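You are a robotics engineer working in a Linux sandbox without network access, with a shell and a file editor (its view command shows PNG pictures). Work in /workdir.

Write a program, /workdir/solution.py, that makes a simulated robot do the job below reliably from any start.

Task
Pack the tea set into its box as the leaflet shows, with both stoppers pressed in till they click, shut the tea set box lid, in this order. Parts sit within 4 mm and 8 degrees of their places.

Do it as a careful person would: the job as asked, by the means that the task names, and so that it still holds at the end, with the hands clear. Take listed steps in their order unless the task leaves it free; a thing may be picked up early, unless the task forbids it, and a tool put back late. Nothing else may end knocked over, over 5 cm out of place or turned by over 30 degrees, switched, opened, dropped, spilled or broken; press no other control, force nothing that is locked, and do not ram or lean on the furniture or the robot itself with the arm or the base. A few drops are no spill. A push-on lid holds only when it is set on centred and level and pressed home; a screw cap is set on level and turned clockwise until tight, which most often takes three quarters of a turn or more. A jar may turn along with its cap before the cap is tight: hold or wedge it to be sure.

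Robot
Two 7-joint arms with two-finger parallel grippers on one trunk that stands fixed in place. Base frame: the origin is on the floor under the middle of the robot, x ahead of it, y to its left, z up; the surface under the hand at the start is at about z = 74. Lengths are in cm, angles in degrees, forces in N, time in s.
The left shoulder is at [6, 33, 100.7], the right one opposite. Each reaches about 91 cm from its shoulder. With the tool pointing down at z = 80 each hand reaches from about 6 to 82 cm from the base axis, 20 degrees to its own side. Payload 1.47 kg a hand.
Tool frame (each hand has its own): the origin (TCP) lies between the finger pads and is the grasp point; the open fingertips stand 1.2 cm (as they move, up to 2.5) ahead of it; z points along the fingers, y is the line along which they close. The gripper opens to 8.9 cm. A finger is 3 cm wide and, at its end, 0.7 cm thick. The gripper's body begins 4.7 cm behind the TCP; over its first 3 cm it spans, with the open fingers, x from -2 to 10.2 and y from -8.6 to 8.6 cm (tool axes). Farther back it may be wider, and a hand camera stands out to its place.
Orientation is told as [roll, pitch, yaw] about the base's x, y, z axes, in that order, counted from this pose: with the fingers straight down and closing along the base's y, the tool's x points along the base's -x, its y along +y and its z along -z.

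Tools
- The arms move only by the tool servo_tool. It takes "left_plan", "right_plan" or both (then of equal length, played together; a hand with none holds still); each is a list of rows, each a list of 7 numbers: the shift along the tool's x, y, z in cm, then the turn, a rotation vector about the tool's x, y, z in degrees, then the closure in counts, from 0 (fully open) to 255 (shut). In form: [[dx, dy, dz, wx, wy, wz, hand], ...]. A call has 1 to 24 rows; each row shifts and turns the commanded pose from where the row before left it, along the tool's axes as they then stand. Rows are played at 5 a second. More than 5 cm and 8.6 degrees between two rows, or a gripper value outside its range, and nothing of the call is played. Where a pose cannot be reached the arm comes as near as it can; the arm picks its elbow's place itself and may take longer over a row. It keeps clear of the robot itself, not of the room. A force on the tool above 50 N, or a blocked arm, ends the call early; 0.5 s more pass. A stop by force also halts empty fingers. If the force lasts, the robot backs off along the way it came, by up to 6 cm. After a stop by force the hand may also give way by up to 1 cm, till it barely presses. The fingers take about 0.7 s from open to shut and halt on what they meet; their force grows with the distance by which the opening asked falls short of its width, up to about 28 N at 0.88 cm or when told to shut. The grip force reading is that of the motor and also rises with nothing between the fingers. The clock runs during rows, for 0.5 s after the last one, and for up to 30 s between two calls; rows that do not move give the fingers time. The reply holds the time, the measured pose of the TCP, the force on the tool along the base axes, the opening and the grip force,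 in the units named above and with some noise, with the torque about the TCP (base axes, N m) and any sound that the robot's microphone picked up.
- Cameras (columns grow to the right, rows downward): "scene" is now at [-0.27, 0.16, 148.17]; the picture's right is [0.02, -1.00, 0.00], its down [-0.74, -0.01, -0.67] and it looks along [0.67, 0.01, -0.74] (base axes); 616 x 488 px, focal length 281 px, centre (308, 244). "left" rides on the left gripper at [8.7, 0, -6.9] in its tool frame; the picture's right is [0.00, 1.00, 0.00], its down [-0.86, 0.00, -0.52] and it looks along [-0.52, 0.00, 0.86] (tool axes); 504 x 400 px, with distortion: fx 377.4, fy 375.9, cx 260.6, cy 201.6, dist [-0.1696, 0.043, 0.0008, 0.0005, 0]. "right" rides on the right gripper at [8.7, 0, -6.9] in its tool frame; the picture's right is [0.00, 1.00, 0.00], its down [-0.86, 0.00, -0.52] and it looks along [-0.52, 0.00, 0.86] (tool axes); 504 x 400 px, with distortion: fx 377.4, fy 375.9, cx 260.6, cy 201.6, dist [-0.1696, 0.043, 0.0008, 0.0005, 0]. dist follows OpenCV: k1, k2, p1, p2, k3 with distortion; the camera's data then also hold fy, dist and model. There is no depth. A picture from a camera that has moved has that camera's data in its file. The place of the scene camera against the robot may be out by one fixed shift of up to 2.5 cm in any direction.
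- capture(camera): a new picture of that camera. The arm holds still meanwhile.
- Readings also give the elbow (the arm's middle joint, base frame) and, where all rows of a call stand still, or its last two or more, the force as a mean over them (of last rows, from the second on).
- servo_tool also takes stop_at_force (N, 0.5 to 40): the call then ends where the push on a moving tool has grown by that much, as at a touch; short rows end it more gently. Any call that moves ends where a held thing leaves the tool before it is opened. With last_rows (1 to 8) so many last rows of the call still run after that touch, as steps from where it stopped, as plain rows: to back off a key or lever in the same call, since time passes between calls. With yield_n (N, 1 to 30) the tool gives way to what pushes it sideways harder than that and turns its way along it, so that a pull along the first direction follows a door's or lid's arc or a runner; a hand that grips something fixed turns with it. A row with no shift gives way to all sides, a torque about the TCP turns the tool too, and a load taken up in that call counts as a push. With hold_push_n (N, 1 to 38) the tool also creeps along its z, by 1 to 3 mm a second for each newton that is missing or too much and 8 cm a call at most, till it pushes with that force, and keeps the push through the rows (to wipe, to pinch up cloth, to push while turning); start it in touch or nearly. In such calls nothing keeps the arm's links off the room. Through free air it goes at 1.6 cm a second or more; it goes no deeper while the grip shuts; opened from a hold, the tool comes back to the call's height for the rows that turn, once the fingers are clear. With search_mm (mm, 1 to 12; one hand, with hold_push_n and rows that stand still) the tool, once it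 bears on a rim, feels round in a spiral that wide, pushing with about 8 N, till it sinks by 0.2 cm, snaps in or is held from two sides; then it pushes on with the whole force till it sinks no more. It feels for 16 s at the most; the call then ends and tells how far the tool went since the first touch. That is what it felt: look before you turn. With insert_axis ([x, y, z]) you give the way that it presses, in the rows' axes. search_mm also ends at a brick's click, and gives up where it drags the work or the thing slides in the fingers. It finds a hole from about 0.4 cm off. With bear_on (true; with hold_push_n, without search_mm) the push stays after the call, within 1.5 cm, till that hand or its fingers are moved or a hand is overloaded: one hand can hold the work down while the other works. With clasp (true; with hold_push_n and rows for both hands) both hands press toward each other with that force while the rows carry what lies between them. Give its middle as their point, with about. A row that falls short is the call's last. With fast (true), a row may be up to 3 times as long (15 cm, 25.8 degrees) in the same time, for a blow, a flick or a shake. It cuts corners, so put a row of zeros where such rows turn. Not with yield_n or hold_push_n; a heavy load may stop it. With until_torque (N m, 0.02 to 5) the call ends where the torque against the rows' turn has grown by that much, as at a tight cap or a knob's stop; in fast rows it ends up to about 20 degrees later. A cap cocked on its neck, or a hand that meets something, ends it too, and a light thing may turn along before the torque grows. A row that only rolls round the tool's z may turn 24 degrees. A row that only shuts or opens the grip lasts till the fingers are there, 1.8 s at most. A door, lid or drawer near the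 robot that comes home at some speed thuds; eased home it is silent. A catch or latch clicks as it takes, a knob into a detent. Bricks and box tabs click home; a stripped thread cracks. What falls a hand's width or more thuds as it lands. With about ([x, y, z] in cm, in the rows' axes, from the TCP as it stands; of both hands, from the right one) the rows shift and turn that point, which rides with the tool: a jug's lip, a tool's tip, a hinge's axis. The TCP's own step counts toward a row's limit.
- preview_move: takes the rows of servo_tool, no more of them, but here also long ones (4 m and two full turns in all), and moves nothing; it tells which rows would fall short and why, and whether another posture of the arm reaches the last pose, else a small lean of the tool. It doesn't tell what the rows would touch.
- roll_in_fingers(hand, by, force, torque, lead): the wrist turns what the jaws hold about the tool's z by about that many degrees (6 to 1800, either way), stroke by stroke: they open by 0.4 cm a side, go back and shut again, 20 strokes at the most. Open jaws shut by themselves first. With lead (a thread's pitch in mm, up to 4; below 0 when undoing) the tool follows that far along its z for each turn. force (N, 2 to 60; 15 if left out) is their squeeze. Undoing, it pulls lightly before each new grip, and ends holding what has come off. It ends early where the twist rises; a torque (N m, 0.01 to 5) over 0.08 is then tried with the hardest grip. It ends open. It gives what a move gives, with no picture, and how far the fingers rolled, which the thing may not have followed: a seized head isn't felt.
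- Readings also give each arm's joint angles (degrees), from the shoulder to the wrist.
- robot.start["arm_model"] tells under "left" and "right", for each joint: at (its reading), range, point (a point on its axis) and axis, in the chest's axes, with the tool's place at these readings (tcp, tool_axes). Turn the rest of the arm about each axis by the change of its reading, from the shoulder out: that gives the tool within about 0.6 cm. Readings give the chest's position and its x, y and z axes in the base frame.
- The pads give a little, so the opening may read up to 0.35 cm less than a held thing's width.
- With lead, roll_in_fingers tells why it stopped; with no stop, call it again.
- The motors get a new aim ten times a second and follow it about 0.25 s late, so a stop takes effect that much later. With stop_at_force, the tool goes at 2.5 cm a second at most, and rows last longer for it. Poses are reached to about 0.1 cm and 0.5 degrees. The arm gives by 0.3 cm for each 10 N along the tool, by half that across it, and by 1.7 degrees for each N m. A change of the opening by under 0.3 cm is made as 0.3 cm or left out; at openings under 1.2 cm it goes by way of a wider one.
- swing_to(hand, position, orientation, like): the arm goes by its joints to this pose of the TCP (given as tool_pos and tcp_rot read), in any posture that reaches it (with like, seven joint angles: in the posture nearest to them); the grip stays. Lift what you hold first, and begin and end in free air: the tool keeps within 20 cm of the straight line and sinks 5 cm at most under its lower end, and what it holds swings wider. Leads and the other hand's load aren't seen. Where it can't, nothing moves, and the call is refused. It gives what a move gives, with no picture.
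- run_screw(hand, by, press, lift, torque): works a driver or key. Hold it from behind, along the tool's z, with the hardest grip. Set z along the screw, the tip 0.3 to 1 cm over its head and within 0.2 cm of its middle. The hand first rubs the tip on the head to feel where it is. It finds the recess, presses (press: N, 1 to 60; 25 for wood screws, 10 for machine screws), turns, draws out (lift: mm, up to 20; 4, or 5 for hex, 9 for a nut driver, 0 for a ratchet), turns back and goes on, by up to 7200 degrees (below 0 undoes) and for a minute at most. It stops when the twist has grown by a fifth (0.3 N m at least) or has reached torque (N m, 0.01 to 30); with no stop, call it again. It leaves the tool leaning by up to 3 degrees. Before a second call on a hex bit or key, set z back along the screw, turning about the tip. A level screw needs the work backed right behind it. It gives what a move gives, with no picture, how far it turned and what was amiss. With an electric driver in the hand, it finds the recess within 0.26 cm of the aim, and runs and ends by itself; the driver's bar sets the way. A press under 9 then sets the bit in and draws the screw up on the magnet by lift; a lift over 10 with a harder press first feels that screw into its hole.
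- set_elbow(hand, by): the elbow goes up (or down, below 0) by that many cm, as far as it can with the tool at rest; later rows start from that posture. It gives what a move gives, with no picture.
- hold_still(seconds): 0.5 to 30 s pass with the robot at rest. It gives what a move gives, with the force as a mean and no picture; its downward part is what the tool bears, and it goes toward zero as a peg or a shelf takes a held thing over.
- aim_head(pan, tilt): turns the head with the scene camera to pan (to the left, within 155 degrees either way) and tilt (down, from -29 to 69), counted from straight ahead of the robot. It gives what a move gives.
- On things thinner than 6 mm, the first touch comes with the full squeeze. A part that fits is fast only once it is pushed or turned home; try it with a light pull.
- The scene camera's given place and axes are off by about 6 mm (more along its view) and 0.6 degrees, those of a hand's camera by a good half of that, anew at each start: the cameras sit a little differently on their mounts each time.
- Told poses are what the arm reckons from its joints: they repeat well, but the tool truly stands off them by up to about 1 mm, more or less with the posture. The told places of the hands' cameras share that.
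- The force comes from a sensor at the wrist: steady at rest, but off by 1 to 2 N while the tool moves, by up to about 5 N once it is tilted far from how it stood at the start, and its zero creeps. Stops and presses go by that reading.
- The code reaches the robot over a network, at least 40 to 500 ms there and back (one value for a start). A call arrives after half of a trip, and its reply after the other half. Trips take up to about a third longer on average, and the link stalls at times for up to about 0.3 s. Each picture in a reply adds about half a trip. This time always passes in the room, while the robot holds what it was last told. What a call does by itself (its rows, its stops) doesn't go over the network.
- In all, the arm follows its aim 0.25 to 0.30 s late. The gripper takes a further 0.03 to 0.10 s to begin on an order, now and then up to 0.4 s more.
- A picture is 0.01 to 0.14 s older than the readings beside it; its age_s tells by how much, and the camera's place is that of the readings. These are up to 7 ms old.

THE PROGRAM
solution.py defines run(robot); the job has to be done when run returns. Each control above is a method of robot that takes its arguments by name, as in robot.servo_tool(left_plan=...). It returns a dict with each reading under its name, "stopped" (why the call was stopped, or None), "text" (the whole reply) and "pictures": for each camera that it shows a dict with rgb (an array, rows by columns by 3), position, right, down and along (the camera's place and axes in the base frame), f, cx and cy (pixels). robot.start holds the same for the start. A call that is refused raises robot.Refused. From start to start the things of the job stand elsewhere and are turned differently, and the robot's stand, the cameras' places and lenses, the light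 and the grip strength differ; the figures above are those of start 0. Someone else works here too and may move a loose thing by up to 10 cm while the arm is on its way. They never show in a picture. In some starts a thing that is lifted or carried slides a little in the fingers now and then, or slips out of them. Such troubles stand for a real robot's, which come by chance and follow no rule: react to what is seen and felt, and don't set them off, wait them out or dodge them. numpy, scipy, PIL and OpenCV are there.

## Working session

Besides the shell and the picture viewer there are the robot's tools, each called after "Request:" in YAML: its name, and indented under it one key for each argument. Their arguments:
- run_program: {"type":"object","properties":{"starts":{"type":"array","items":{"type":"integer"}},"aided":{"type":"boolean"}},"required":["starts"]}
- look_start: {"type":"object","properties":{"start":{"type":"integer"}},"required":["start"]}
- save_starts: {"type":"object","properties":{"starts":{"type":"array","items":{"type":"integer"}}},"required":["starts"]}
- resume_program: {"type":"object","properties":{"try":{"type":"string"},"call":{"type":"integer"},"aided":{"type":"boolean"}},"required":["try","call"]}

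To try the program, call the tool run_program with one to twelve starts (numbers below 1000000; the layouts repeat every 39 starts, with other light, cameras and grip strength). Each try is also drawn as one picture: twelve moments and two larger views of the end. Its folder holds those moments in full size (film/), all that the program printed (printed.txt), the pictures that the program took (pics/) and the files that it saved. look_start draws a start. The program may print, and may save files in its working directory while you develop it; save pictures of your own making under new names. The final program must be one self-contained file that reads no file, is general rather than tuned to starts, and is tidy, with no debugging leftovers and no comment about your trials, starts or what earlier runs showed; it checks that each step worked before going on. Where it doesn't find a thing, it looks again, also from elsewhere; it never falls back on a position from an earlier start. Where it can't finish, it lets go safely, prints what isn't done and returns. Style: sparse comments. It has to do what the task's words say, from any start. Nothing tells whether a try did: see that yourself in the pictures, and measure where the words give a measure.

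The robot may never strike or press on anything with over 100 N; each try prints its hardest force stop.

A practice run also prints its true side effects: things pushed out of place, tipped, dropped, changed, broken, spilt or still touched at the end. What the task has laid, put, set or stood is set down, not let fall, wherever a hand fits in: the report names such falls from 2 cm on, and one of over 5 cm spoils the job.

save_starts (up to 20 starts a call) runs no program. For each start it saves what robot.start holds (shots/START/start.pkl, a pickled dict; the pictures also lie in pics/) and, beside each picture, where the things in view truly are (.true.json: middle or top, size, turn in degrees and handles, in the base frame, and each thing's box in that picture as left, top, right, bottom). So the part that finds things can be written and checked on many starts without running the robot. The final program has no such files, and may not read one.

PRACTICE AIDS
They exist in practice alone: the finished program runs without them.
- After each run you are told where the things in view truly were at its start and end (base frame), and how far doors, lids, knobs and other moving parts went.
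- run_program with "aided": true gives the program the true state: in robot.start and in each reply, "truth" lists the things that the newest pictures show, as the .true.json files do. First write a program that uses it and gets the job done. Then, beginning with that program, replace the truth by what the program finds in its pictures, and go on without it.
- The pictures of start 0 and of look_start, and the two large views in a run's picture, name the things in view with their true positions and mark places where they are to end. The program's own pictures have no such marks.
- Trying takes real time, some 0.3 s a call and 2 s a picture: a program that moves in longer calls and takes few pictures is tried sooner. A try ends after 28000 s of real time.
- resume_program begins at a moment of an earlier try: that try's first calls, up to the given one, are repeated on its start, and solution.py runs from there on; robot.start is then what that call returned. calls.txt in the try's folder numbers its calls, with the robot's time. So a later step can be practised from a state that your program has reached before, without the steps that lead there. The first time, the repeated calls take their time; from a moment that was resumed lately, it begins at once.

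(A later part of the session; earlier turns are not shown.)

```bash
cd /workdir/dev; cat > gr.py <<'E'
import re,glob,sys,collections
kind=sys.argv[1]
for f in sorted(sum((glob.glob('/workdir/runs/%s_*/trace.txt'%n) for n in sys.argv[2:]),[])):
    L=open(f).read().splitlines()
    for i,l in enumerate(L):
        if l.startswith("  ## reach_for ('%s',"%kind):
            A=[list(map(float,a.split(','))) for a in re.findall(r'array\(\[([^]]*)\]',l)]
            take=A[1]; yaw=float(re.search(r'\), (-?\d+), ',l).group(1)); tr=re.search(r"'true', (\[[^]]*\])",l)
            s=[];
            for m in L[i+1:i+16]:
                if 'take>grip' in m or (s and re.match(r'\d+ \d+ [lr] ',m)):
                    z=re.search(r'\[([^]]*)\]',m).group(1).split()[2]; F=re.search(r'F \[([^]]*)\] o (\S+) (\S+)',m)
                    s.append('%s/%s'%(F.group(2),F.group(3))+(' dz %.2f Fz %s'%(float(z)-take[2],F.group(1).split()[2]) if not s else '')+(' LEFT' if 'left the' in m else ''))
                    if len(s)>2 or 'left the' in m: break
            print(f.split('/')[3][:3],f.split('/')[3][9:],'tilt %d askew %d'%(take[4],round((take[3]-yaw+90)%180-90)),tr and tr.group(1),' | '.join(s))
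E
python3 gr.py pot 047 048 050 051
```

```text
047 10 tilt 0 askew -30 [-0.03, 0.01, 0.02] 7.2/20.6 dz -0.02 Fz 0.1 | 7.2/20.6 | 7.2/21.0
047 12 tilt 0 askew -30 [-0.12, 0.07, 0.02] 7.2/26.4 dz -0.05 Fz 0. | 7.2/26.1 | 7.2/25.6
047 4 tilt 36 askew 30 [0.01, -0.1, 0.02] 7.2/27.3 dz 0.06 Fz 0.1 | 7.2/26.8 | 7.2/26.6
047 5 tilt 12 askew -30 [0.18, -0.08, 0.02] 7.2/26.5 dz 0.08 Fz 0.5 | 7.2/26.6 | 6.19/0.0 LEFT
047 5 tilt 0 askew -30 [0.12, -0.11, 0.02] 7.2/27.0 dz 0.03 Fz 1. | 7.2/27.0 | 7.2/27.4
047 53 tilt 12 askew 30 [0.02, 0.21, 0.02] 7.21/26.8 dz -0.01 Fz 0.2 | 7.21/26.8 | 7.21/26.9
047 53 tilt 0 askew -30 [-0.12, 0.03, 0.02] 7.21/27.8 dz -0.02 Fz 0.3 | 7.21/27.7 | 7.21/27.1
047 7 tilt 0 askew -30 [0.11, -0.12, 0.02] 7.21/26.5 dz -0.02 Fz 0.2 | 7.21/26.9 | 7.21/26.7
047 8 tilt 0 askew 30 [-0.06, -0.1, 0.02] 7.2/26.4 dz 0.00 Fz 0.4 | 7.2/26.2 | 7.2/26.5
047 9 tilt 0 askew -30 [0.11, -0.11, 0.02] 7.2/20.6 dz -0.02 Fz 0.3 | 7.2/20.4 | 7.2/20.4
048 133 tilt -12 askew 30 [-0.03, 0.03, 0.02] 7.19/27.9 dz 0.05 Fz 0.3 | 7.19/27.9 | 7.19/27.9
048 134 tilt 0 askew 30 [-0.12, -0.05, 0.02] 7.2/27.2 dz 0.04 Fz 0.4 | 7.2/27.4 | 7.2/27.1
048 135 tilt 24 askew -30 [0.04, -0.1, 0.02] 7.2/27.4 dz 0.01 Fz -0.3 | 7.2/26.8 | 7.2/26.4
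048 136 tilt 0 askew 30 [0.03, -0.01, 0.02] 7.22/25.8 dz 0.01 Fz -0.5 | 7.22/25.6 | 7.22/26.2
048 137 tilt 24 askew 30 [-0.05, 0.02, 0.02] 7.21/26.7 dz 0.05 Fz 0.2 | 7.21/26.2 | 7.21/27.0
048 138 tilt 0 askew 0 [0.21, -0.09, 0.02] 7.19/26.1 dz 0.03 Fz 0.6 | 7.19/26.0 | 7.19/26.2
048 139 tilt 0 askew -30 [-0.04, -0.06, 0.02] 7.21/26.9 dz -0.01 Fz 0.3 | 7.21/26.3 | 7.21/26.3
048 140 tilt 0 askew -30 [0.03, -0.1, 0.02] 7.2/27.1 dz 0.06 Fz 0.4 | 7.2/28.1 | 7.2/27.1
048 141 tilt 0 askew 30 [0.01, 0.15, 0.02] 7.21/22.1 dz -0.02 Fz 0.5 | 7.21/22.6 | 7.21/22.5
048 144 tilt 0 askew -30 [0.02, -0.03, 0.02] 7.2/26.3 dz -0.04 Fz 0.5 | 7.2/27.6 | 7.2/26.2
050 141 tilt 0 askew 30 [0.0, 0.17, 0.02] 7.21/22.5 dz 0.05 Fz 0.7 | 7.21/22.3 | 7.21/22.6
050 145 tilt 0 askew -30 [-0.05, 0.0, 0.02] 7.21/27.1 dz 0.01 Fz 0.3 | 7.21/27.1 | 7.21/27.6
050 146 tilt 0 askew -30 [-0.05, 0.09, 0.02] 7.2/20.8 dz -0.06 Fz 0.2 | 7.2/21.8 | 7.2/21.3
050 148 tilt 0 askew -30 [0.19, -0.08, 0.02] 7.2/27.5 dz -0.02 Fz 0.4 | 7.2/27.4 | 7.2/27.0
050 149 tilt 0 askew 30 [-0.06, 0.18, 0.02] 7.2/27.1 dz 0.06 Fz 0.8 | 7.2/28.4 | 6.16/0.0 LEFT
050 149 tilt 0 askew -30 [-0.02, 0.12, 0.02] 7.2/27.9 dz 0.08 Fz 1. | 7.2/27.6 | 7.2/27.9
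050 150 tilt 12 askew -30 [-0.05, 0.11, 0.02] 7.12/25.5 dz 0.18 Fz 2.8 | 6.92/27.6 | 6.92/27.4
050 151 tilt 0 askew -30 [-0.08, 0.14, 0.02] 7.2/26.0 dz 0.02 Fz 0.1 | 7.2/26.6 | 7.2/26.5
050 152 tilt 12 askew -30 [0.14, -0.03, 0.02] 7.2/27.7 dz 0.03 Fz -0.3 | 7.2/27.0 | 7.2/27.4
050 152 tilt 0 askew -30 [0.06, -0.11, 0.02] 7.2/27.9 dz 0.08 Fz 0.7 | 7.2/27.8 | 7.2/27.7
050 153 tilt 0 askew 30 [-0.13, 0.13, 0.02] 7.19/24.7 dz 0.04 Fz 0.3 | 7.19/25.1 | 7.19/24.8
050 155 tilt 12 askew 30 [0.09, 0.2, 0.02] 7.13/22.7 dz 0.10 Fz 3. | 6.93/22.2 | 6.93/15.3
051 155 tilt 12 askew 30 [0.11, 0.21, 0.02] 6.87/17.7 dz 0.42 Fz 5. | 6.15/0.0 LEFT
051 155 tilt 12 askew 30 [0.15, 0.11, 0.02] 6.93/17.7 dz 0.37 Fz 5.1 | 6.15/0.0 LEFT
051 155 tilt 12 askew 30 [0.14, 0.1, 0.02] 6.93/20.0 dz 0.36 Fz 4. | 6.23/0.1 LEFT
051 155 tilt 12 askew 30 [0.08, 0.12, 0.02] 7.13/22.7 dz 0.12 Fz 3. | 6.93/18.2 | 6.87/15.9
051 156 tilt 0 askew 0 [-0.16, -0.09, 0.02] 7.2/21.4 dz -0.05 Fz 0. | 7.2/20.7 | 7.2/20.6
051 157 tilt 48 askew 30 [-0.06, -0.04, 0.02] 7.22/26.2 dz 0.04 Fz 0.1 | 7.22/26.3 | 7.22/25.9
051 157 tilt 0 askew -30 [-0.03, 0.03, 0.02] 7.18/25.7 dz 0.12 Fz 2.6 | 6.99/26.8 | 6.99/26.6
051 158 tilt 0 askew -30 [-0.1, 0.02, 0.02] 7.2/27.3 dz -0.03 Fz -0.3 | 7.2/27.4 | 7.2/27.0
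051 161 tilt 12 askew -30 [0.0, 0.01, 0.02] 7.15/24.9 dz 0.07 Fz 2.1 | 7.12/24.7 | 7.12/24.8
051 162 tilt 12 askew -30 [0.04, -0.14, 0.02] 7.2/26.0 dz 0.01 Fz 0.2 | 7.2/25.0 | 7.2/25.9
051 162 tilt 0 askew -30 [-0.09, -0.11, 0.02] 7.2/26.8 dz -0.02 Fz 0.6 | 7.2/26.2 | 7.2/26.7
051 163 tilt 0 askew 0 [-0.06, -0.08, 0.02] 7.2/27.1 dz 0.03 Fz 0.1 | 7.2/26.7 | 7.2/27.2
051 164 tilt 0 askew 30 [0.03, -0.12, 0.02] 7.2/26.3 dz 0.05 Fz 0.7 | 7.2/26.1 | 7.2/25.8
```

```bash
cd /workdir/dev; cat > gr2.py <<'E'
import re,glob,sys,collections,numpy as np
D=collections.defaultdict(list)
for f in sorted(sum((glob.glob('/workdir/runs/%s_*/trace.txt'%n) for n in sys.argv[1:]),[])):
    L=open(f).read().splitlines()
    for i,l in enumerate(L):
        if l.startswith("  ## reach_for ('"):
            kind=l.split("'")[1]
            A=[list(map(float,a.split(','))) for a in re.findall(r'array\(\[([^]]*)\]',l)]
            take=A[1]; s=[]; prev=None
            for m in L[i+1:i+16]:
                if not re.match(r'\d+ \d+ [lr] ',m): continue
                F=re.search(r'F \[([^]]*)\] o (\S+) (\S+)',m); fz=float(F.group(1).split()[2])
                if 'take>grip' in m or s:
                    s.append((float(F.group(2)),float(F.group(3)),fz-prev,'left the' in m))
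                    if len(s)>2 or 'left the' in m: break
                else: prev=fz
            if len(s)>1: D[kind].append((f.split('/')[3][:3]+'/'+f.split('/')[3][9:],take[4],s))
for k,v in D.items():
    med=np.median([s[0][0] for _,_,s in v])
    odd=[(r,t,s) for r,t,s in v if abs(s[0][2])>1.5 or max(abs(q[0]-med) for q in s)>0.1]
    print(k,len(v),'median',med,'odd',len(odd))
    if k!='pot': print('    '+'; '.join('%s t%d Fz%.1f %s'%(r,t,s[0][2],'>'.join('LEFT' if q[3] else '%.2f'%q[0] for q in s)) for r,t,s in odd[:14]))
E
python3 gr2.py 047 048 050 051
```

```text
white caddy 40 median 5.43 odd 5
    047/53 t12 Fz0.0 5.30>5.30>5.30; 050/146 t0 Fz0.0 5.32>5.32>5.32; 050/149 t0 Fz2.7 5.48>5.48>5.48; 050/153 t0 Fz0.0 5.37>5.28>5.28; 051/157 t0 Fz0.0 5.29>5.29>5.29
black caddy 38 median 5.42 odd 5
    048/136 t12 Fz0.2 5.30>5.30>5.30; 050/155 t12 Fz1.7 5.37>5.37>5.37; 051/155 t12 Fz0.4 5.31>5.31>5.31; 051/156 t24 Fz0.1 5.28>5.28>5.28; 051/163 t0 Fz0.2 5.31>5.31>5.31
pitcher 45 median 5.28 odd 4
    048/134 t0 Fz0.3 5.29>5.18>5.18; 050/151 t0 Fz0.2 5.27>LEFT; 050/153 t-12 Fz1.9 5.24>5.24>5.24; 051/164 t12 Fz0.7 5.18>5.18>5.18
pot 45 median 7.2 odd 10
white stopper 36 median 4.0 odd 0
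    
black stopper 40 median 4.0 odd 1
    048/141 t12 Fz0.2 3.92>3.92>LEFT
strainer 37 median 5.83 odd 6
    047/12 t0 Fz2.3 5.88>5.88>5.88; 048/134 t12 Fz2.7 5.72>5.72>5.72; 048/141 t12 Fz0.1 5.72>5.72>5.72; 050/141 t12 Fz0.0 5.72>5.72>5.72; 050/150 t12 Fz0.1 5.72>5.72>5.72; 051/162 t0 Fz0.1 5.72>5.72>5.72
pot lid 47 median 1.28 odd 3
    050/141 t0 Fz0.1 0.00>2.40>2.40; 050/146 t48 Fz1.7 1.27>1.27>1.27; 050/153 t60 Fz2.4 1.23>1.23>1.23
lid rest 36 median 3.08 odd 2
    050/151 t0 Fz1.8 3.08>3.08>3.08; 050/153 t12 Fz2.1 3.08>3.08>3.08
scoop 45 median 3.0 odd 0
    
tea pet 37 median 3.87 odd 5
    047/10 t12 Fz0.4 3.77>3.77>3.77; 047/53 t0 Fz-0.1 3.91>LEFT; 051/156 t0 Fz0.3 3.89>3.77>3.77; 051/157 t12 Fz0.4 3.77>3.77>3.77; 051/161 t0 Fz2.6 3.85>3.85>3.85
cup 223 median 5.03 odd 49
    047/10 t0 Fz0.0 4.91>4.91>4.91; 047/12 t0 Fz0.2 4.92>4.92>4.92; 047/53 t0 Fz2.5 5.03>5.03>5.03; 047/53 t0 Fz0.0 4.93>4.93>4.93; 047/7 t0 Fz0.2 4.97>4.97>4.91; 047/7 t12 Fz0.1 4.91>4.91>4.91; 047/8 t0 Fz0.0 4.93>4.93>4.93; 047/8 t0 Fz0.0 4.03>6.23>6.23; 047/8 t60 Fz-0.2 4.93>4.93>4.93; 047/9 t0 Fz0.0 4.91>4.91>4.91; 048/134 t0 Fz0.1 4.93>4.93>4.93; 048/134 t0 Fz0.2 4.93>4.93>4.93; 048/135 t0 Fz1.3 4.92>4.92>4.92; 048/135 t0 Fz2.7 5.08>5.08>5.08
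```

```bash
cd /workdir/dev; cat > c32.py <<'E'
from ed import *
sub(A,'''(2.14, 4.76)], 7.2, 2.3, 2.55,''','''(2.14, 4.76)], 7.2, 2.0, 2.55,''')
sub(A,'''TABLE, TABLE_DEPTH = 74.0, 70.0
''','''TABLE, TABLE_DEPTH = 74.0, 70.0
EDGE_DOUBT = 2.5                # by how much the head may misjudge an edge of the table
''')
sub(E,'''        return ((points[..., 0] > self.front + margin) & (points[..., 0] < self.front + TABLE_DEPTH - 4)
                & (points[..., 1] < self.left + 2.5 - margin) & (points[..., 1] > self.box[1, 3] - 62)
''','''        return ((points[..., 0] > self.front - EDGE_DOUBT + margin) & (points[..., 0] < self.front + TABLE_DEPTH - 4)
                & (points[..., 1] < self.left + EDGE_DOUBT - margin) & (points[..., 1] > self.box[1, 3] - 62)
''')
sub(E,'''        free = self.bare & self.on_table(self.cells, 1) & (self.seen >= 1) & (self.cells[:, 1] < self.left - 1)
''','''        free = self.bare & self.on_table(self.cells, 1) & (self.seen >= 1)
        free &= (self.cells[:, 0] > self.front + 1) & (self.cells[:, 1] < self.left - 1)
''')
sub(D,'''((np.arange(-5, 4.1), np.arange(-62, 63)''','''((np.arange(-8, 4.1), np.arange(-62, 63)''')
sub(F,'''    def staging(self, part, arms, seat):
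        """A place on the table to which these arms can bring the part, and from which it can be packed."""
        world = self.world
        takers = [arm for arm in arms if self.taking_cost(part, [arm]) < np.inf]
        for spot, turn in itertools.product(world.free_spots(part) if takers else (), range(0, part.kind.period or 1, 45)):
''','''    def staging(self, part, arms, seat, shunned=None):
        """A place on the table to which these arms can bring the part, and from which it can be packed."""
        world = self.world
        takers = [arm for arm in arms if self.taking_cost(part, [arm]) < np.inf]
        spots = [spot for spot in world.free_spots(part) if takers and not (shunned and shunned.crowded_from(spot))]
        for spot, turn in itertools.product(spots, range(0, part.kind.period or 1, 45)):
''')
sub(A,'''    def turn_to(self, yaw, weight):''','''    def crowded_from(self, place):
        return norm(place - self.at) < self.kind.extent + 9

    def turn_to(self, yaw, weight):''')
sub(G,'''    def stage(self, part, seat):''','''    def stage(self, part, seat, shunned=None):''')
sub(G,'''self.planner.staging(part, self.free_arms(), seat)) is not None''','''self.planner.staging(part, self.free_arms(), seat, shunned)) is not None''')
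sub(G,'''        near = [part for part in self.world.loose() if part is not wanted and part.sure and self.seat_for(part)
                and norm(part.at - wanted.at) < wanted.kind.extent + 9]
        return any(self.stage(part, self.seat_for(part)) for part in sorted(near, key=lambda part: norm(part.at - wanted.at)))
''','''        near = [part for part in self.world.loose()
                if part is not wanted and part.sure and self.seat_for(part) and wanted.crowded_from(part.at)]
        near.sort(key=lambda part: norm(part.at - wanted.at))
        return any(self.stage(part, self.seat_for(part), wanted) for part in near)
''')
E
python3 c32.py; sh build.sh; ./py tt2.py | awk '{printf "%s %s %s %s %s %s| ", $1,$4,$8,$9,$10,$11}' | tr -d '[]' | sed 's/ref//g; s/None//g; s/start//g'; ./py t2.py 050_start153 050_start148 050_start146 051_start159
```

```text
42 43.2  59. -87. | 54 28.5  57. -90. | 65 37.4  61. -86. | 42 42.7  59.5 -87.5 | 50 38.0  56. -83. | 53 38.0  59. -81. | 54 28.0  57.5 -90. | 64 38.5  57.5 -87.5 | 65 37.4  61. -86. | 69 33.6  57.5 -84.5 | 76 42.9  60. -86. | 0 33.4  58.5 -85. | 1 22.4  59.5 -89. | 13 33.4  59.5 -82.5 | 2 23.8  53.5 -82. | 4 42.6  60. -91.5 | 50 38.0  56. -83. | 53 38.0  59.5 -81. | 6 30.5  59. -88. | 10 33.8  59. -82. | 12 33.8  55.5 -82.5 | 4 43.1  59.5 -91. | 5 37.7  55. -75.5 | 53 38.0  59.5 -81. | 7 28.7  56.5 -85. | 8 23.1  59.5 -79.5 | 9 32.9  57.5 -89.5 | 133 28.4  56.5 -78. | 134 25.5  54.5 -88. | 135 22.4  57.5 -87.5 | 136 28.6  57. -86.5 | 137 33.6  58. -80.5 | 138 22.8  60.5 -86. | 139 23.3  58.5 -86. | 140 23.9  58.5 -80.5 | 141 18.6  57.5 -86. | 144 18.3  60. -86.5 | 141 19.1  57.5 -86.5 | 145 23.5  56. -81. | 146 28.0  53. -81.5 | 148 28.8  51.5 -79. | 149 33.5  57.5 -80. | 150 38.2  55. -88. | 151 28.7  58. -79.5 |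 152 28.8  57.5 -84.5 | 153 38.5  50.5 -78. | 155 33.3  58. -83. | 155 33.3  58. -83. | 156 33.5  56.5 -82.5 | 157 23.1  56.5 -84. | 158 24.4  54. -89. | 159 42.8  60.5 -89. | 160 43.2  58. -88. | 161 38.2  54.5 -74. | 162 33.5  59.5 -89.5 | 163 28.1  57.5 -87.5 | 164 23.1  59. -80.5 | 050_start153 match 0.9607974229623777 front 38.50890224187446 left 57.51100974001722 leaflet [ 89.01 -20.49  74.  ] -91.5
050_start148 match 0.9052456774445639 front 28.755156420684145 left 57.06371407283138 leaflet [ 80.26 -21.94  74.  ] -90.5
050_start146 match 0.9769386846142426 front 27.99596783117778 left 41.981900905366075 leaflet [ 81.   -39.52  74.  ] -85.5
051_start159 match 0.9562616217964266 front 42.845353176462424 left 48.116717114917364 leaflet [103.35 -40.88  74.  ] -90.0
```

View /workdir/dev/v.png

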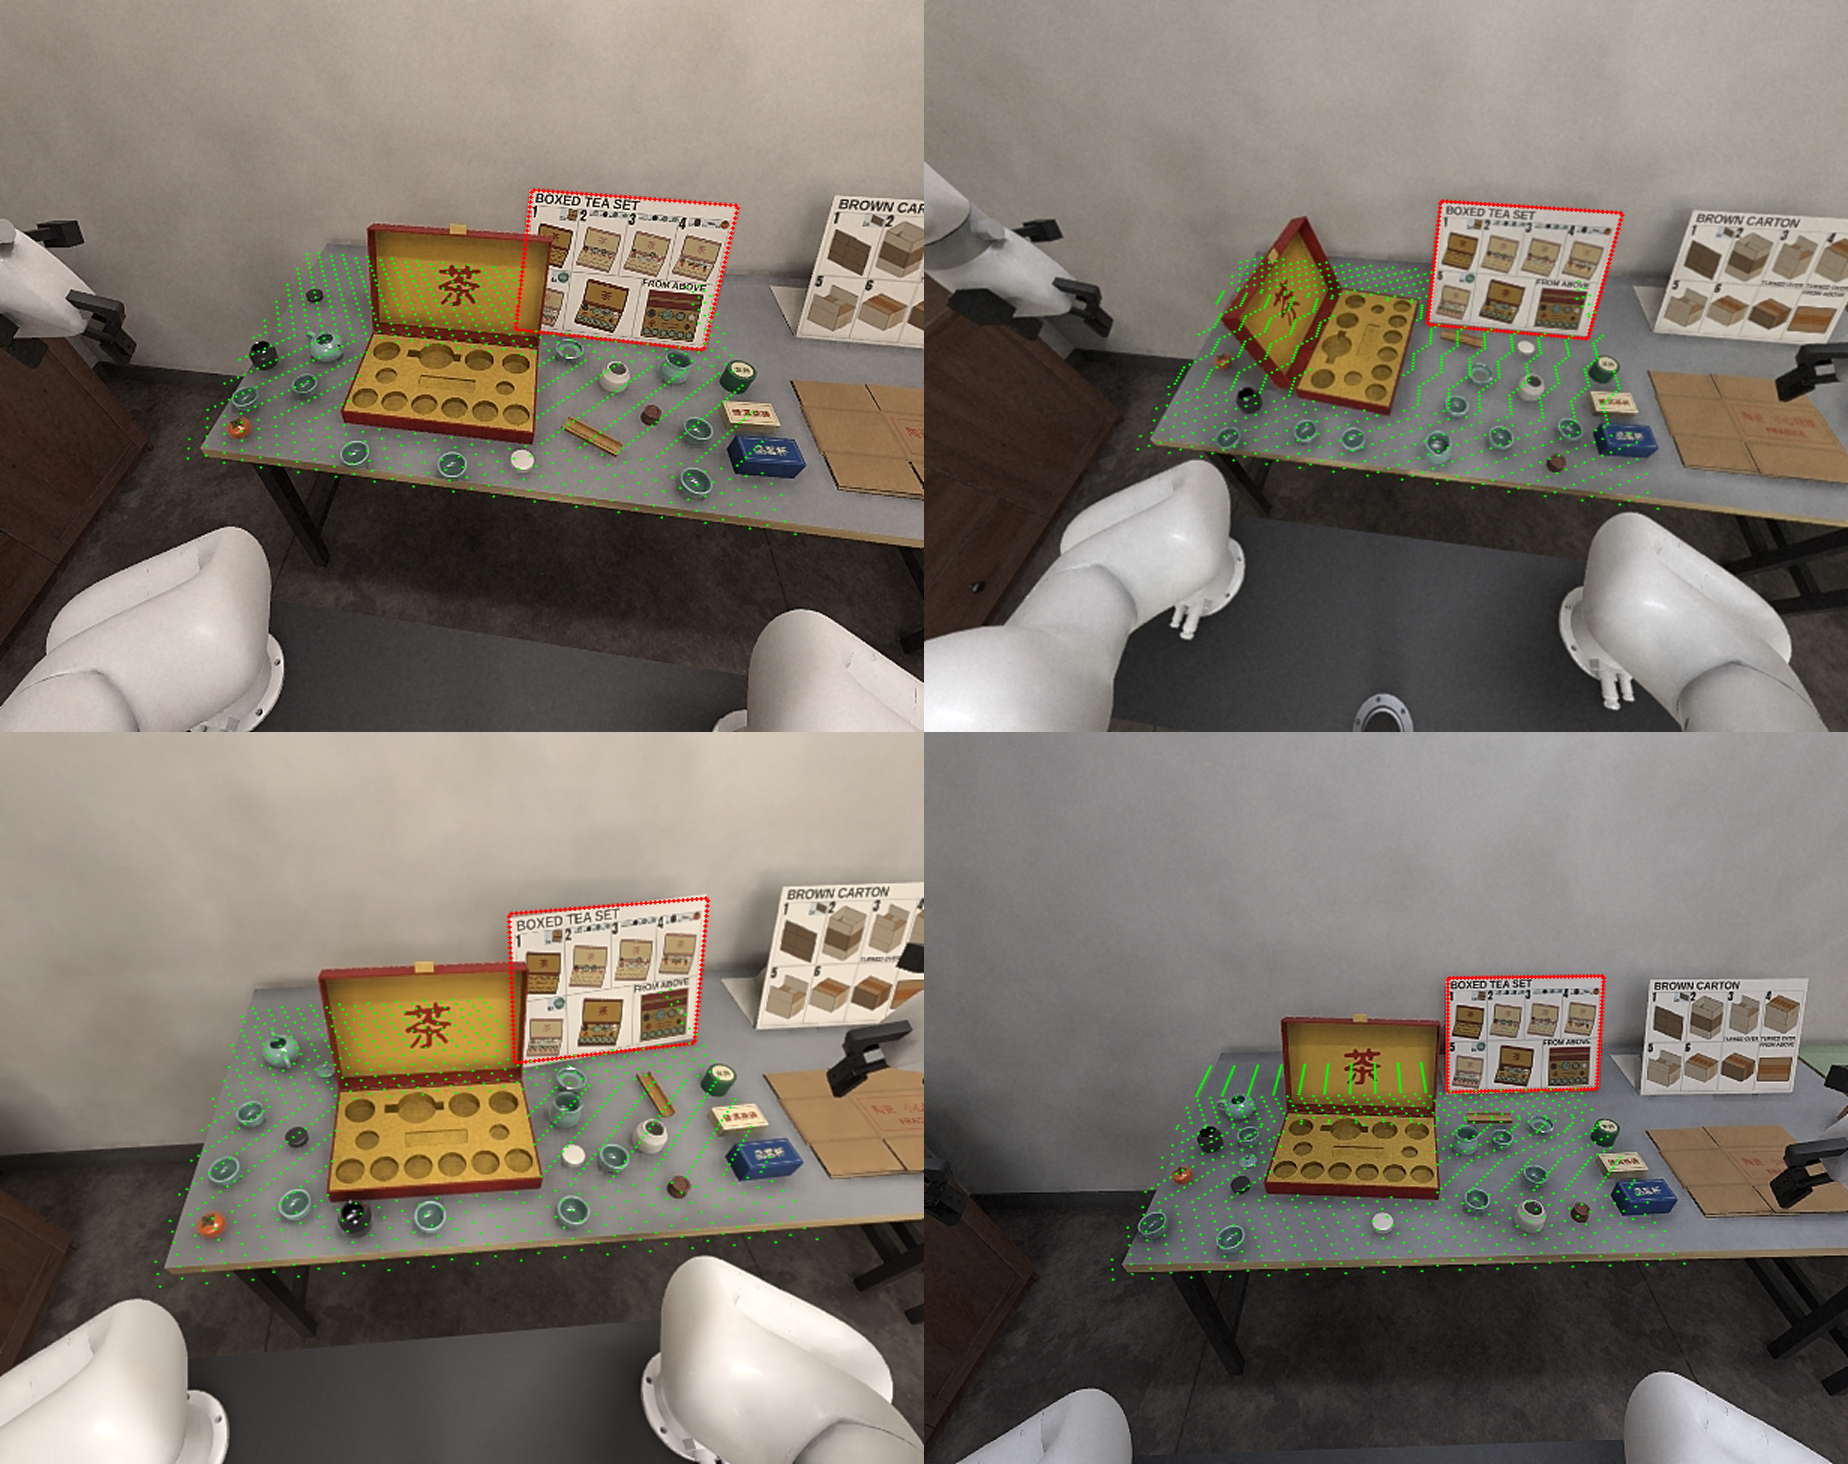

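```bash
cd /workdir; ls; wc -l src/*.py; ls runs | tail -15; cat dev/build.sh
```

```text
dev
pics
runs
shots
solution.py
src
start0
   367 src/a_models.py
   237 src/b_arm.py
   429 src/c_vision.py
    86 src/d_scene.py
   203 src/e_world.py
   375 src/f_plan.py
   741 src/g_job.py
  2438 total
050_start150
050_start151
050_start152
050_start153
050_start155
051_start155
051_start156
051_start157
051_start158
051_start159
051_start160
051_start161
051_start162
051_start163
051_start164
#!/bin/sh
cd /workdir; cat src/*.py > solution.py; [ "$1" = final ] || cat dev/trace.py >> solution.py; python3 -c "import ast;ast.parse(open('solution.py').read())"
```

```bash
cd /workdir/dev; (time ./py mock.py) > /tmp/mock.out 2>&1 &
sleep 1; cat /workdir/dev/mock.py | head -80
```

```text
# kinematic stand-in for the robot, with perfect sight: runs the job's logic on the 39 layouts
from load import *
import sol_all as S
from data import parts,STARTS,survey
import pickle,sys,time,traceback,collections
from multiprocessing import Pool
cv2.setNumThreads(1)
NAME={'pet':'tea pet','rest':'lid rest'};K={k.name:k for k in KINDS}
class Robot:
    class Refused(Exception): pass
    def __init__(s,n):
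        s.start=pickle.load(open(f'/workdir/shots/{n}/start.pkl','rb'));s.r={k:v for k,v in s.start.items() if k!='pictures'};s.calls=s.pics=0;s.n=n
        box,P=parts(n);s.box=frame([*box['centre'][:2],74],box['yaw'])
        s.parts=[[K[NAME.get(k,k)],frame([*t['centre'][:2],74],t['yaw'] if K[NAME.get(k,k)].period else 0)] for k,t in P]
        for k in (Counter(q.kind for q in SEATS)-Counter(q[0] for q in s.parts)).elements():
            free=[c for c in grid(np.arange(36,60,2),np.arange(-44,44,2),[74]) if all(norm(c-q[1][:3,3])>9 for q in s.parts) and (np.abs(apply(inverse(s.box),c))[:2]>[24,17]).any()]
            s.parts.append([k,frame(min(free,key=lambda c:norm(c-s.box[:3,3])))])
        s.held={};s.log=[]
    def put(s,h,T,q=None):
        a=s.arms[h];s.r=dict(s.r,stopped=None,text='heard: snap');s.calls+=1
        s.r[h+'_tool_pos']=T[:3,3];s.r[h+'_tcp_rot']=Rotation.from_matrix(T[:3,:3]@DOWN).as_euler('xyz',degrees=True);a.reading=s.r
        if q is None:
            q,ok=a.chain.solve(a.state[None]);q=np.degrees(q[0])
            if not ok[0]: s.log.append('unreached %s'%a.state.round())
        s.r[h+'_joint angles']=q
        if h in s.held: s.held[h][0][1]=T@s.held[h][1]
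        return s.r
    def swing_to(s,hand,position,orientation,like):
        T=frame(position);T[:3,:3]=Rotation.from_euler('xyz',orientation,degrees=True).as_matrix()@DOWN;return s.put(hand,T,like)
    def servo_tool(s,left_plan=None,right_plan=None,**k):
        h='left' if left_plan else 'right';T=s.arms[h].pose
        for row in left_plan or right_plan: T=T@frame(row[:3],row[3:6])
        o=8.88*(1-row[6]/255);was=s.r[h+'_opening'];s.r=dict(s.r)
        if h in s.held and o>was: s.held.pop(h)
        if h not in s.held and o<was:
            q=min(s.parts,key=lambda q:norm(apply(q[1],(0,0,q[0].contact))-apply(T,(0,0,1.5))))
            if norm(apply(q[1],(0,0,q[0].contact))-apply(T,(0,0,1.5)))<2.5 and o<q[0].width: s.held[h]=(q,inverse(T)@q[1])
            elif h in s.lid(): o=max(o,s.lid()[h])
        s.r[h+'_opening']=s.held[h][0][0].width if h in s.held else o
        return s.put(h,T)
    def lid(s): return {h:3.2 if abs(apply(inverse(s.box),a.pose[:3,3])[0])<3 else 0.4 for h,a in s.arms.items() if abs(abs(wrap(a.state[3]-yaw_of(s.box)))-90)<3 and not a.load and a.opening<3 and a.state[2]>77}
    def capture(s,camera):
        s.pics+=1;T=s.arms[camera].pose@CAMERA;p=dict(s.start['pictures'][camera],position=T[:3,3],right=T[:3,0],down=T[:3,1],along=T[:3,2]);return dict(pictures={camera:p})
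def prepare(p):
    R=p.robot;w=p.world;n=R.n;R.arms={a.side:a for a in p.arms}
    for a in p.arms[::-1]: a.swing(a.posture_at(a.home));a.wide_view=a.look()
    v=View(R.start['pictures']['scene'] if n not in STARTS else [o for o in survey(n)[0] if o[1]=='scene'][0][3]);B,_,_=find_box(v)
    w.box=R.box;v.pose[:2,3]+=w.box[:2,3]-B[:2,3];w.furnish(v)
    if n not in STARTS and not -50<w.leaflet[1,3]-w.box[1,3]<-32:
        f=S.find_leaflet;S.find_leaflet=lambda *a:frame((w.front+58,w.box[1,3]-43,74),-90);w.furnish(v);S.find_leaflet=f
    w.R=R;w.bare[:]=True;S.WORLD=w
def note(w,view):
    w.seen+=w.in_view(view,w.cells)
    for k,T in w.R.parts:
        if abs(T[2,3]-74)<.7 and w.in_view(view,T[None,:3,3])[0] and all(norm(q.at-T[:3,3])>2 for q in w.parts): w.parts.append(Part(k,frame([*T[:2,3],74],yaw_of(T)),trust=1))
Packer.prepare=prepare;World.note=note
exec(open('/workdir/dev/stubs.py').read())
def one(n):
    R=Robot(n);t0=time.process_time();S.print=lambda *a:R.log.append('!%d '%R.calls+' '.join(map(str,a)))
    if 'Packer0' not in globals():
        globals()['Packer0']=1
        for nm,tag in(('stage','S'),('take_lid','L')):
            def mk(f,tag):
                def g(p,*a,**k): p.robot.log.append(tag+(':'+a[0].kind.name if tag=='S' else a[0].arm.side[0]+'%d'%a[0].angles[-1]));return f(p,*a,**k)
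                return g
            setattr(Packer,nm,mk(getattr(Packer,nm),tag))
    S.print=lambda *a:(R.log.append("!%d "%R.calls+" ".join(map(str,a))),sum(l[0]=="!" for l in R.log)>3 and 1/0)
    try: S.run(R)
    except Exception: R.log.append(traceback.format_exc()[-300:] if "ZeroDiv" not in traceback.format_exc() else "ABORT")
    w=S.WORLD;left=[q.kind.name for q in SEATS if not any(k is q.kind and norm((T-w.seat_pose(q))[:3,3])<1 for k,T in R.parts)]
    log=[k+('x%d'%c if c>1 else '') for k,c in collections.Counter(R.log).items()]
    return '%d calls %d pics %d cpu %.0f lid %d %s %s'%(n,R.calls,R.pics,time.process_time()-t0,w.angle,'LEFT %s'%left if left else '',' | '.join(log)[:700])
if __name__=='__main__':
    with Pool(2) as pool:
        for r in pool.imap(one,list(map(int,sys.argv[1:])) or range(39)): print(r,flush=True)
```

```bash
cd /workdir/dev; ./py t2.py 051_start158 051_start160; ls -la v.png
```

```text
051_start158 match 0.9221998029186805 front 24.351938133820717 left 40.52592416267012 leaflet [ 78.35 -48.47  74.  ] -87.0
051_start160 match 0.9362314561960292 front 43.18264658526634 left 37.11487114049602 leaflet [101.18 -50.89  74.  ] -89.0
-rw-r--r-- 1 agent agent 1771505 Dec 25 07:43 v.png
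```

View /workdir/dev/v.png

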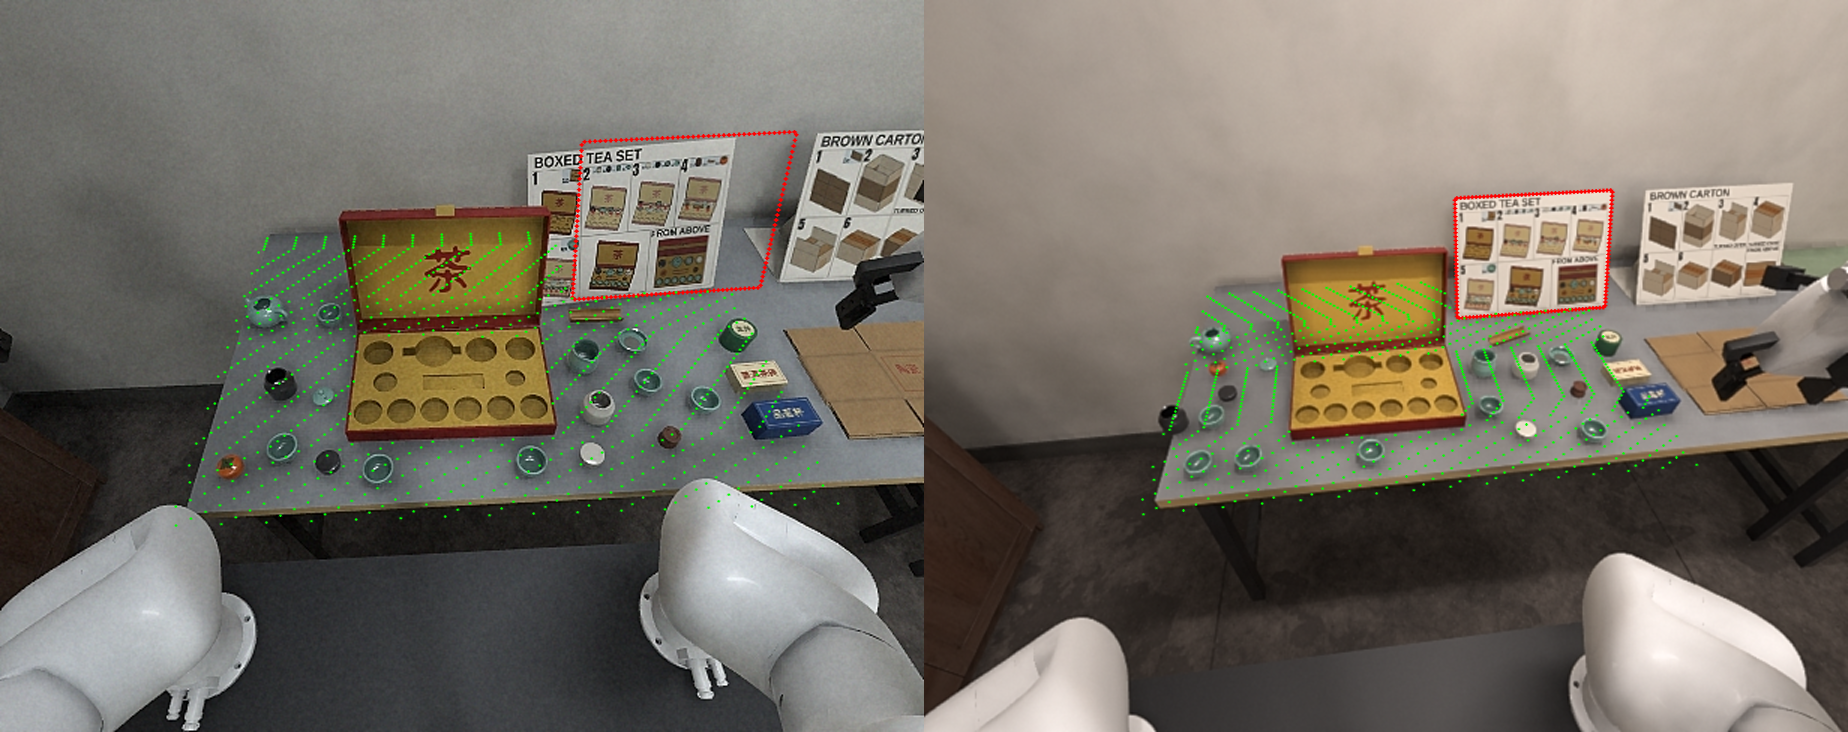

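```bash
cd /workdir; cat src/d_scene.py; cat dev/t2.py dev/tt2.py
```

```text
# ---------------------------------------------------------------- the scene from the head

def box_solids(box, angle):
    """What of the box blocks the view."""
    lid, length, wall = lid_frame(box, angle), 2 * HALF_Y, LID_WALL
    across, deep = (-HALF_X, HALF_X), (0, LID_DEPTH)
    return [cuboid(box, across, (-HALF_Y, HALF_Y), (0, FOAM - 0.7)),
            cuboid(lid, across, (0, length), (LID_DEPTH - wall, LID_DEPTH)),
            cuboid(lid, across, (0, wall), deep), cuboid(lid, across, (length - wall, length), deep),
            cuboid(lid, (-HALF_X, wall - HALF_X), (0, length), deep),
            cuboid(lid, (HALF_X - wall, HALF_X), (0, length), deep)]


def box_corners(box, angle):
    return (apply(box, grid((-HALF_X, HALF_X), (-HALF_Y, HALF_Y), (0, RIM))),
            apply(lid_frame(box, angle), grid((-HALF_X, HALF_X), (0, 2 * HALF_Y), (0, LID_DEPTH))))


def box_coloured(view):
    tone = view.tone
    return ((tone[..., 0] < -0.45) | (tone[..., 1] > 0.5)) & (tone[..., 2] > 3.4)


def box_drawn(view, box, angle):
    drawn = np.zeros(view.covered.shape, np.uint8)
    for corners in box_corners(box, angle):
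        view.paint(corners, drawn)
    return drawn > 0


def find_box(view, near=None, rest=LID_OPEN):
    """The box's pose and lid's angle that best cover the picture's red and yellow, and how well they do."""
    labels, count = ndimage.label(ndimage.binary_opening(ndimage.binary_fill_holes(box_coloured(view)), iterations=2))
    if near is None:
        yellow, red = (np.bincount(labels[where], minlength=count + 2)[1:]
                       for where in (view.tone[..., 1] > 0.6, view.tone[..., 0] < -0.6))
        mask = labels == np.minimum(10 * yellow, red).argmax() + 1
    else:
        pieces = np.isin(labels, labels[box_drawn(view, near, 0) & (labels > 0)])
        mask = ndimage.binary_fill_holes(ndimage.binary_closing(pieces, iterations=16))
    if not mask.any():
        return frame(), LID_OPEN, 0.0

    def mismatch(x, angle):
        drawn = box_drawn(view, frame((x[0], x[1], TABLE), x[2]), angle)
        return -np.count_nonzero(mask & drawn) / np.count_nonzero(mask | drawn)

    def settle(seed, angle):
        options = dict(initial_simplex=seed + np.diag([4, 4, 12, 0])[:, :3], xatol=0.1, fatol=0.002)
        result = minimize(mismatch, seed, angle, method='Nelder-Mead', options=options)
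        return frame((*result.x[:2], TABLE), result.x[2]), angle, -result.fun

    if near is None:
        x, y, _ = view.point_at(np.argwhere(mask).mean(0)[::-1], TABLE + 8)[0]
        fits = [settle((x + 7 * sin(a), y - 7 * cos(a), a), LID_OPEN) for a in range(0, 360, 30)]
    else:
        fits = [settle((*near[:2, 3], yaw_of(near)), angle) for angle in (0, rest)]
    return max(fits, key=lambda found: found[2])


def find_table(view, box):
    """Where the table ends toward the robot and on the left."""
    def darkening(points, columns):
        light = np.exp(np.median(view.sample(view.project(points), outside=6)[:, 2].reshape(-1, columns), 1))
        return (light[:-6] - light[6:]).argmax() + 3

    xs, ys = np.arange(box[0, 3] - 10, 12, -0.5), np.arange(box[1, 3] + 22, box[1, 3] + 65, 0.5)
    front = xs[darkening(grid(xs, np.linspace(-40, 35, 40), [TABLE]), 40)]
    return front, ys[darkening(grid(ys, front + np.linspace(2, 25, 20), [TABLE])[:, [1, 0, 2]], 20)]


def find_leaflet(view, box, back):
    """The leaflet that stands along the table's back: with its y toward the wall."""
    edges = outline(LEAFLET, 2)
    best = np.array([back - 13, box[1, 3], -90])
    for steps in ((np.arange(-8, 4.1), np.arange(-62, 63), (-3, 0, 3)), [np.arange(-1.5, 1.6, 0.5)] * 3):
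        options = best + grid(*steps)
        poses = np.array([frame((x, y, TABLE), a) for x, y, a in options])
        pixels, normals = on_screen(view, edges, poses)
        inside, outside = view.sample(pixels - 1.5 * normals), view.sample(pixels + 1.5 * normals)
        step = np.clip(inside[..., 2] - outside[..., 2], -0.05, 0.2) * (norm(inside[..., :2]) < 0.15)
        step[(norm(inside[..., :2]) > 0.4) | (norm(outside[..., :2]) > 0.4)] = 0.03
        best = options[np.nan_to_num(step).mean(1).argmax()]
    return frame((*best[:2], TABLE), best[2])
from pics import *
import sys
ims=[]
for run in sys.argv[1:]:
    P=pics(run); p=[q for q in P if q['side']=='scene'][0]; last=P[12]
    scene=View(p['pic'], np.median(View(p['pic']).tone[..., :2], (0, 1))); box,_,m=find_box(scene)
    scene.pose=frame(last['box'][:3,3]-box[:3,3])@scene.told
    w=World(); w.box=last['box']; w.furnish(scene); print(run,'match',m,'front',w.front,'left',w.left,'leaflet',w.leaflet[:3,3],yaw_of(w.leaflet))
    c=Canvas(p,1.5); c.dots(scene.project(apply(w.leaflet,outline(LEAFLET,1)[:,0])),(0,0,255),1.5); c.dots(scene.project(w.cells[w.on_table(w.cells)][::7]),(0,255,0),0.7); ims.append(c.im)
sheet(ims,2)
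from pics import *
import pickle
for run,p,B,ref,tr in pickle.load(open('tt.pkl','rb')):
    scene=View(p['pic'], np.median(View(p['pic']).tone[..., :2], (0, 1))); box,_,m=find_box(scene)
    scene.pose=frame(B[:3,3]-box[:3,3])@scene.told
    w=World(); w.box=B; w.furnish(scene); parts=np.array([t['centre'] for t in tr if 'box' not in t['name'] and 'carton' not in t['name']])
    print(run[4:],int(run.split('start')[1])%39,'front %.1f left %.1f'%(w.front,w.left),'leaf',w.leaflet[:2,3]-[w.front,w.left],'ref',ref and np.array([w.front-ref[0],w.left-ref[1]]), 'parts %.1f %.1f'%(parts[:,0].min()-w.front,w.left-parts[:,1].max()))
```

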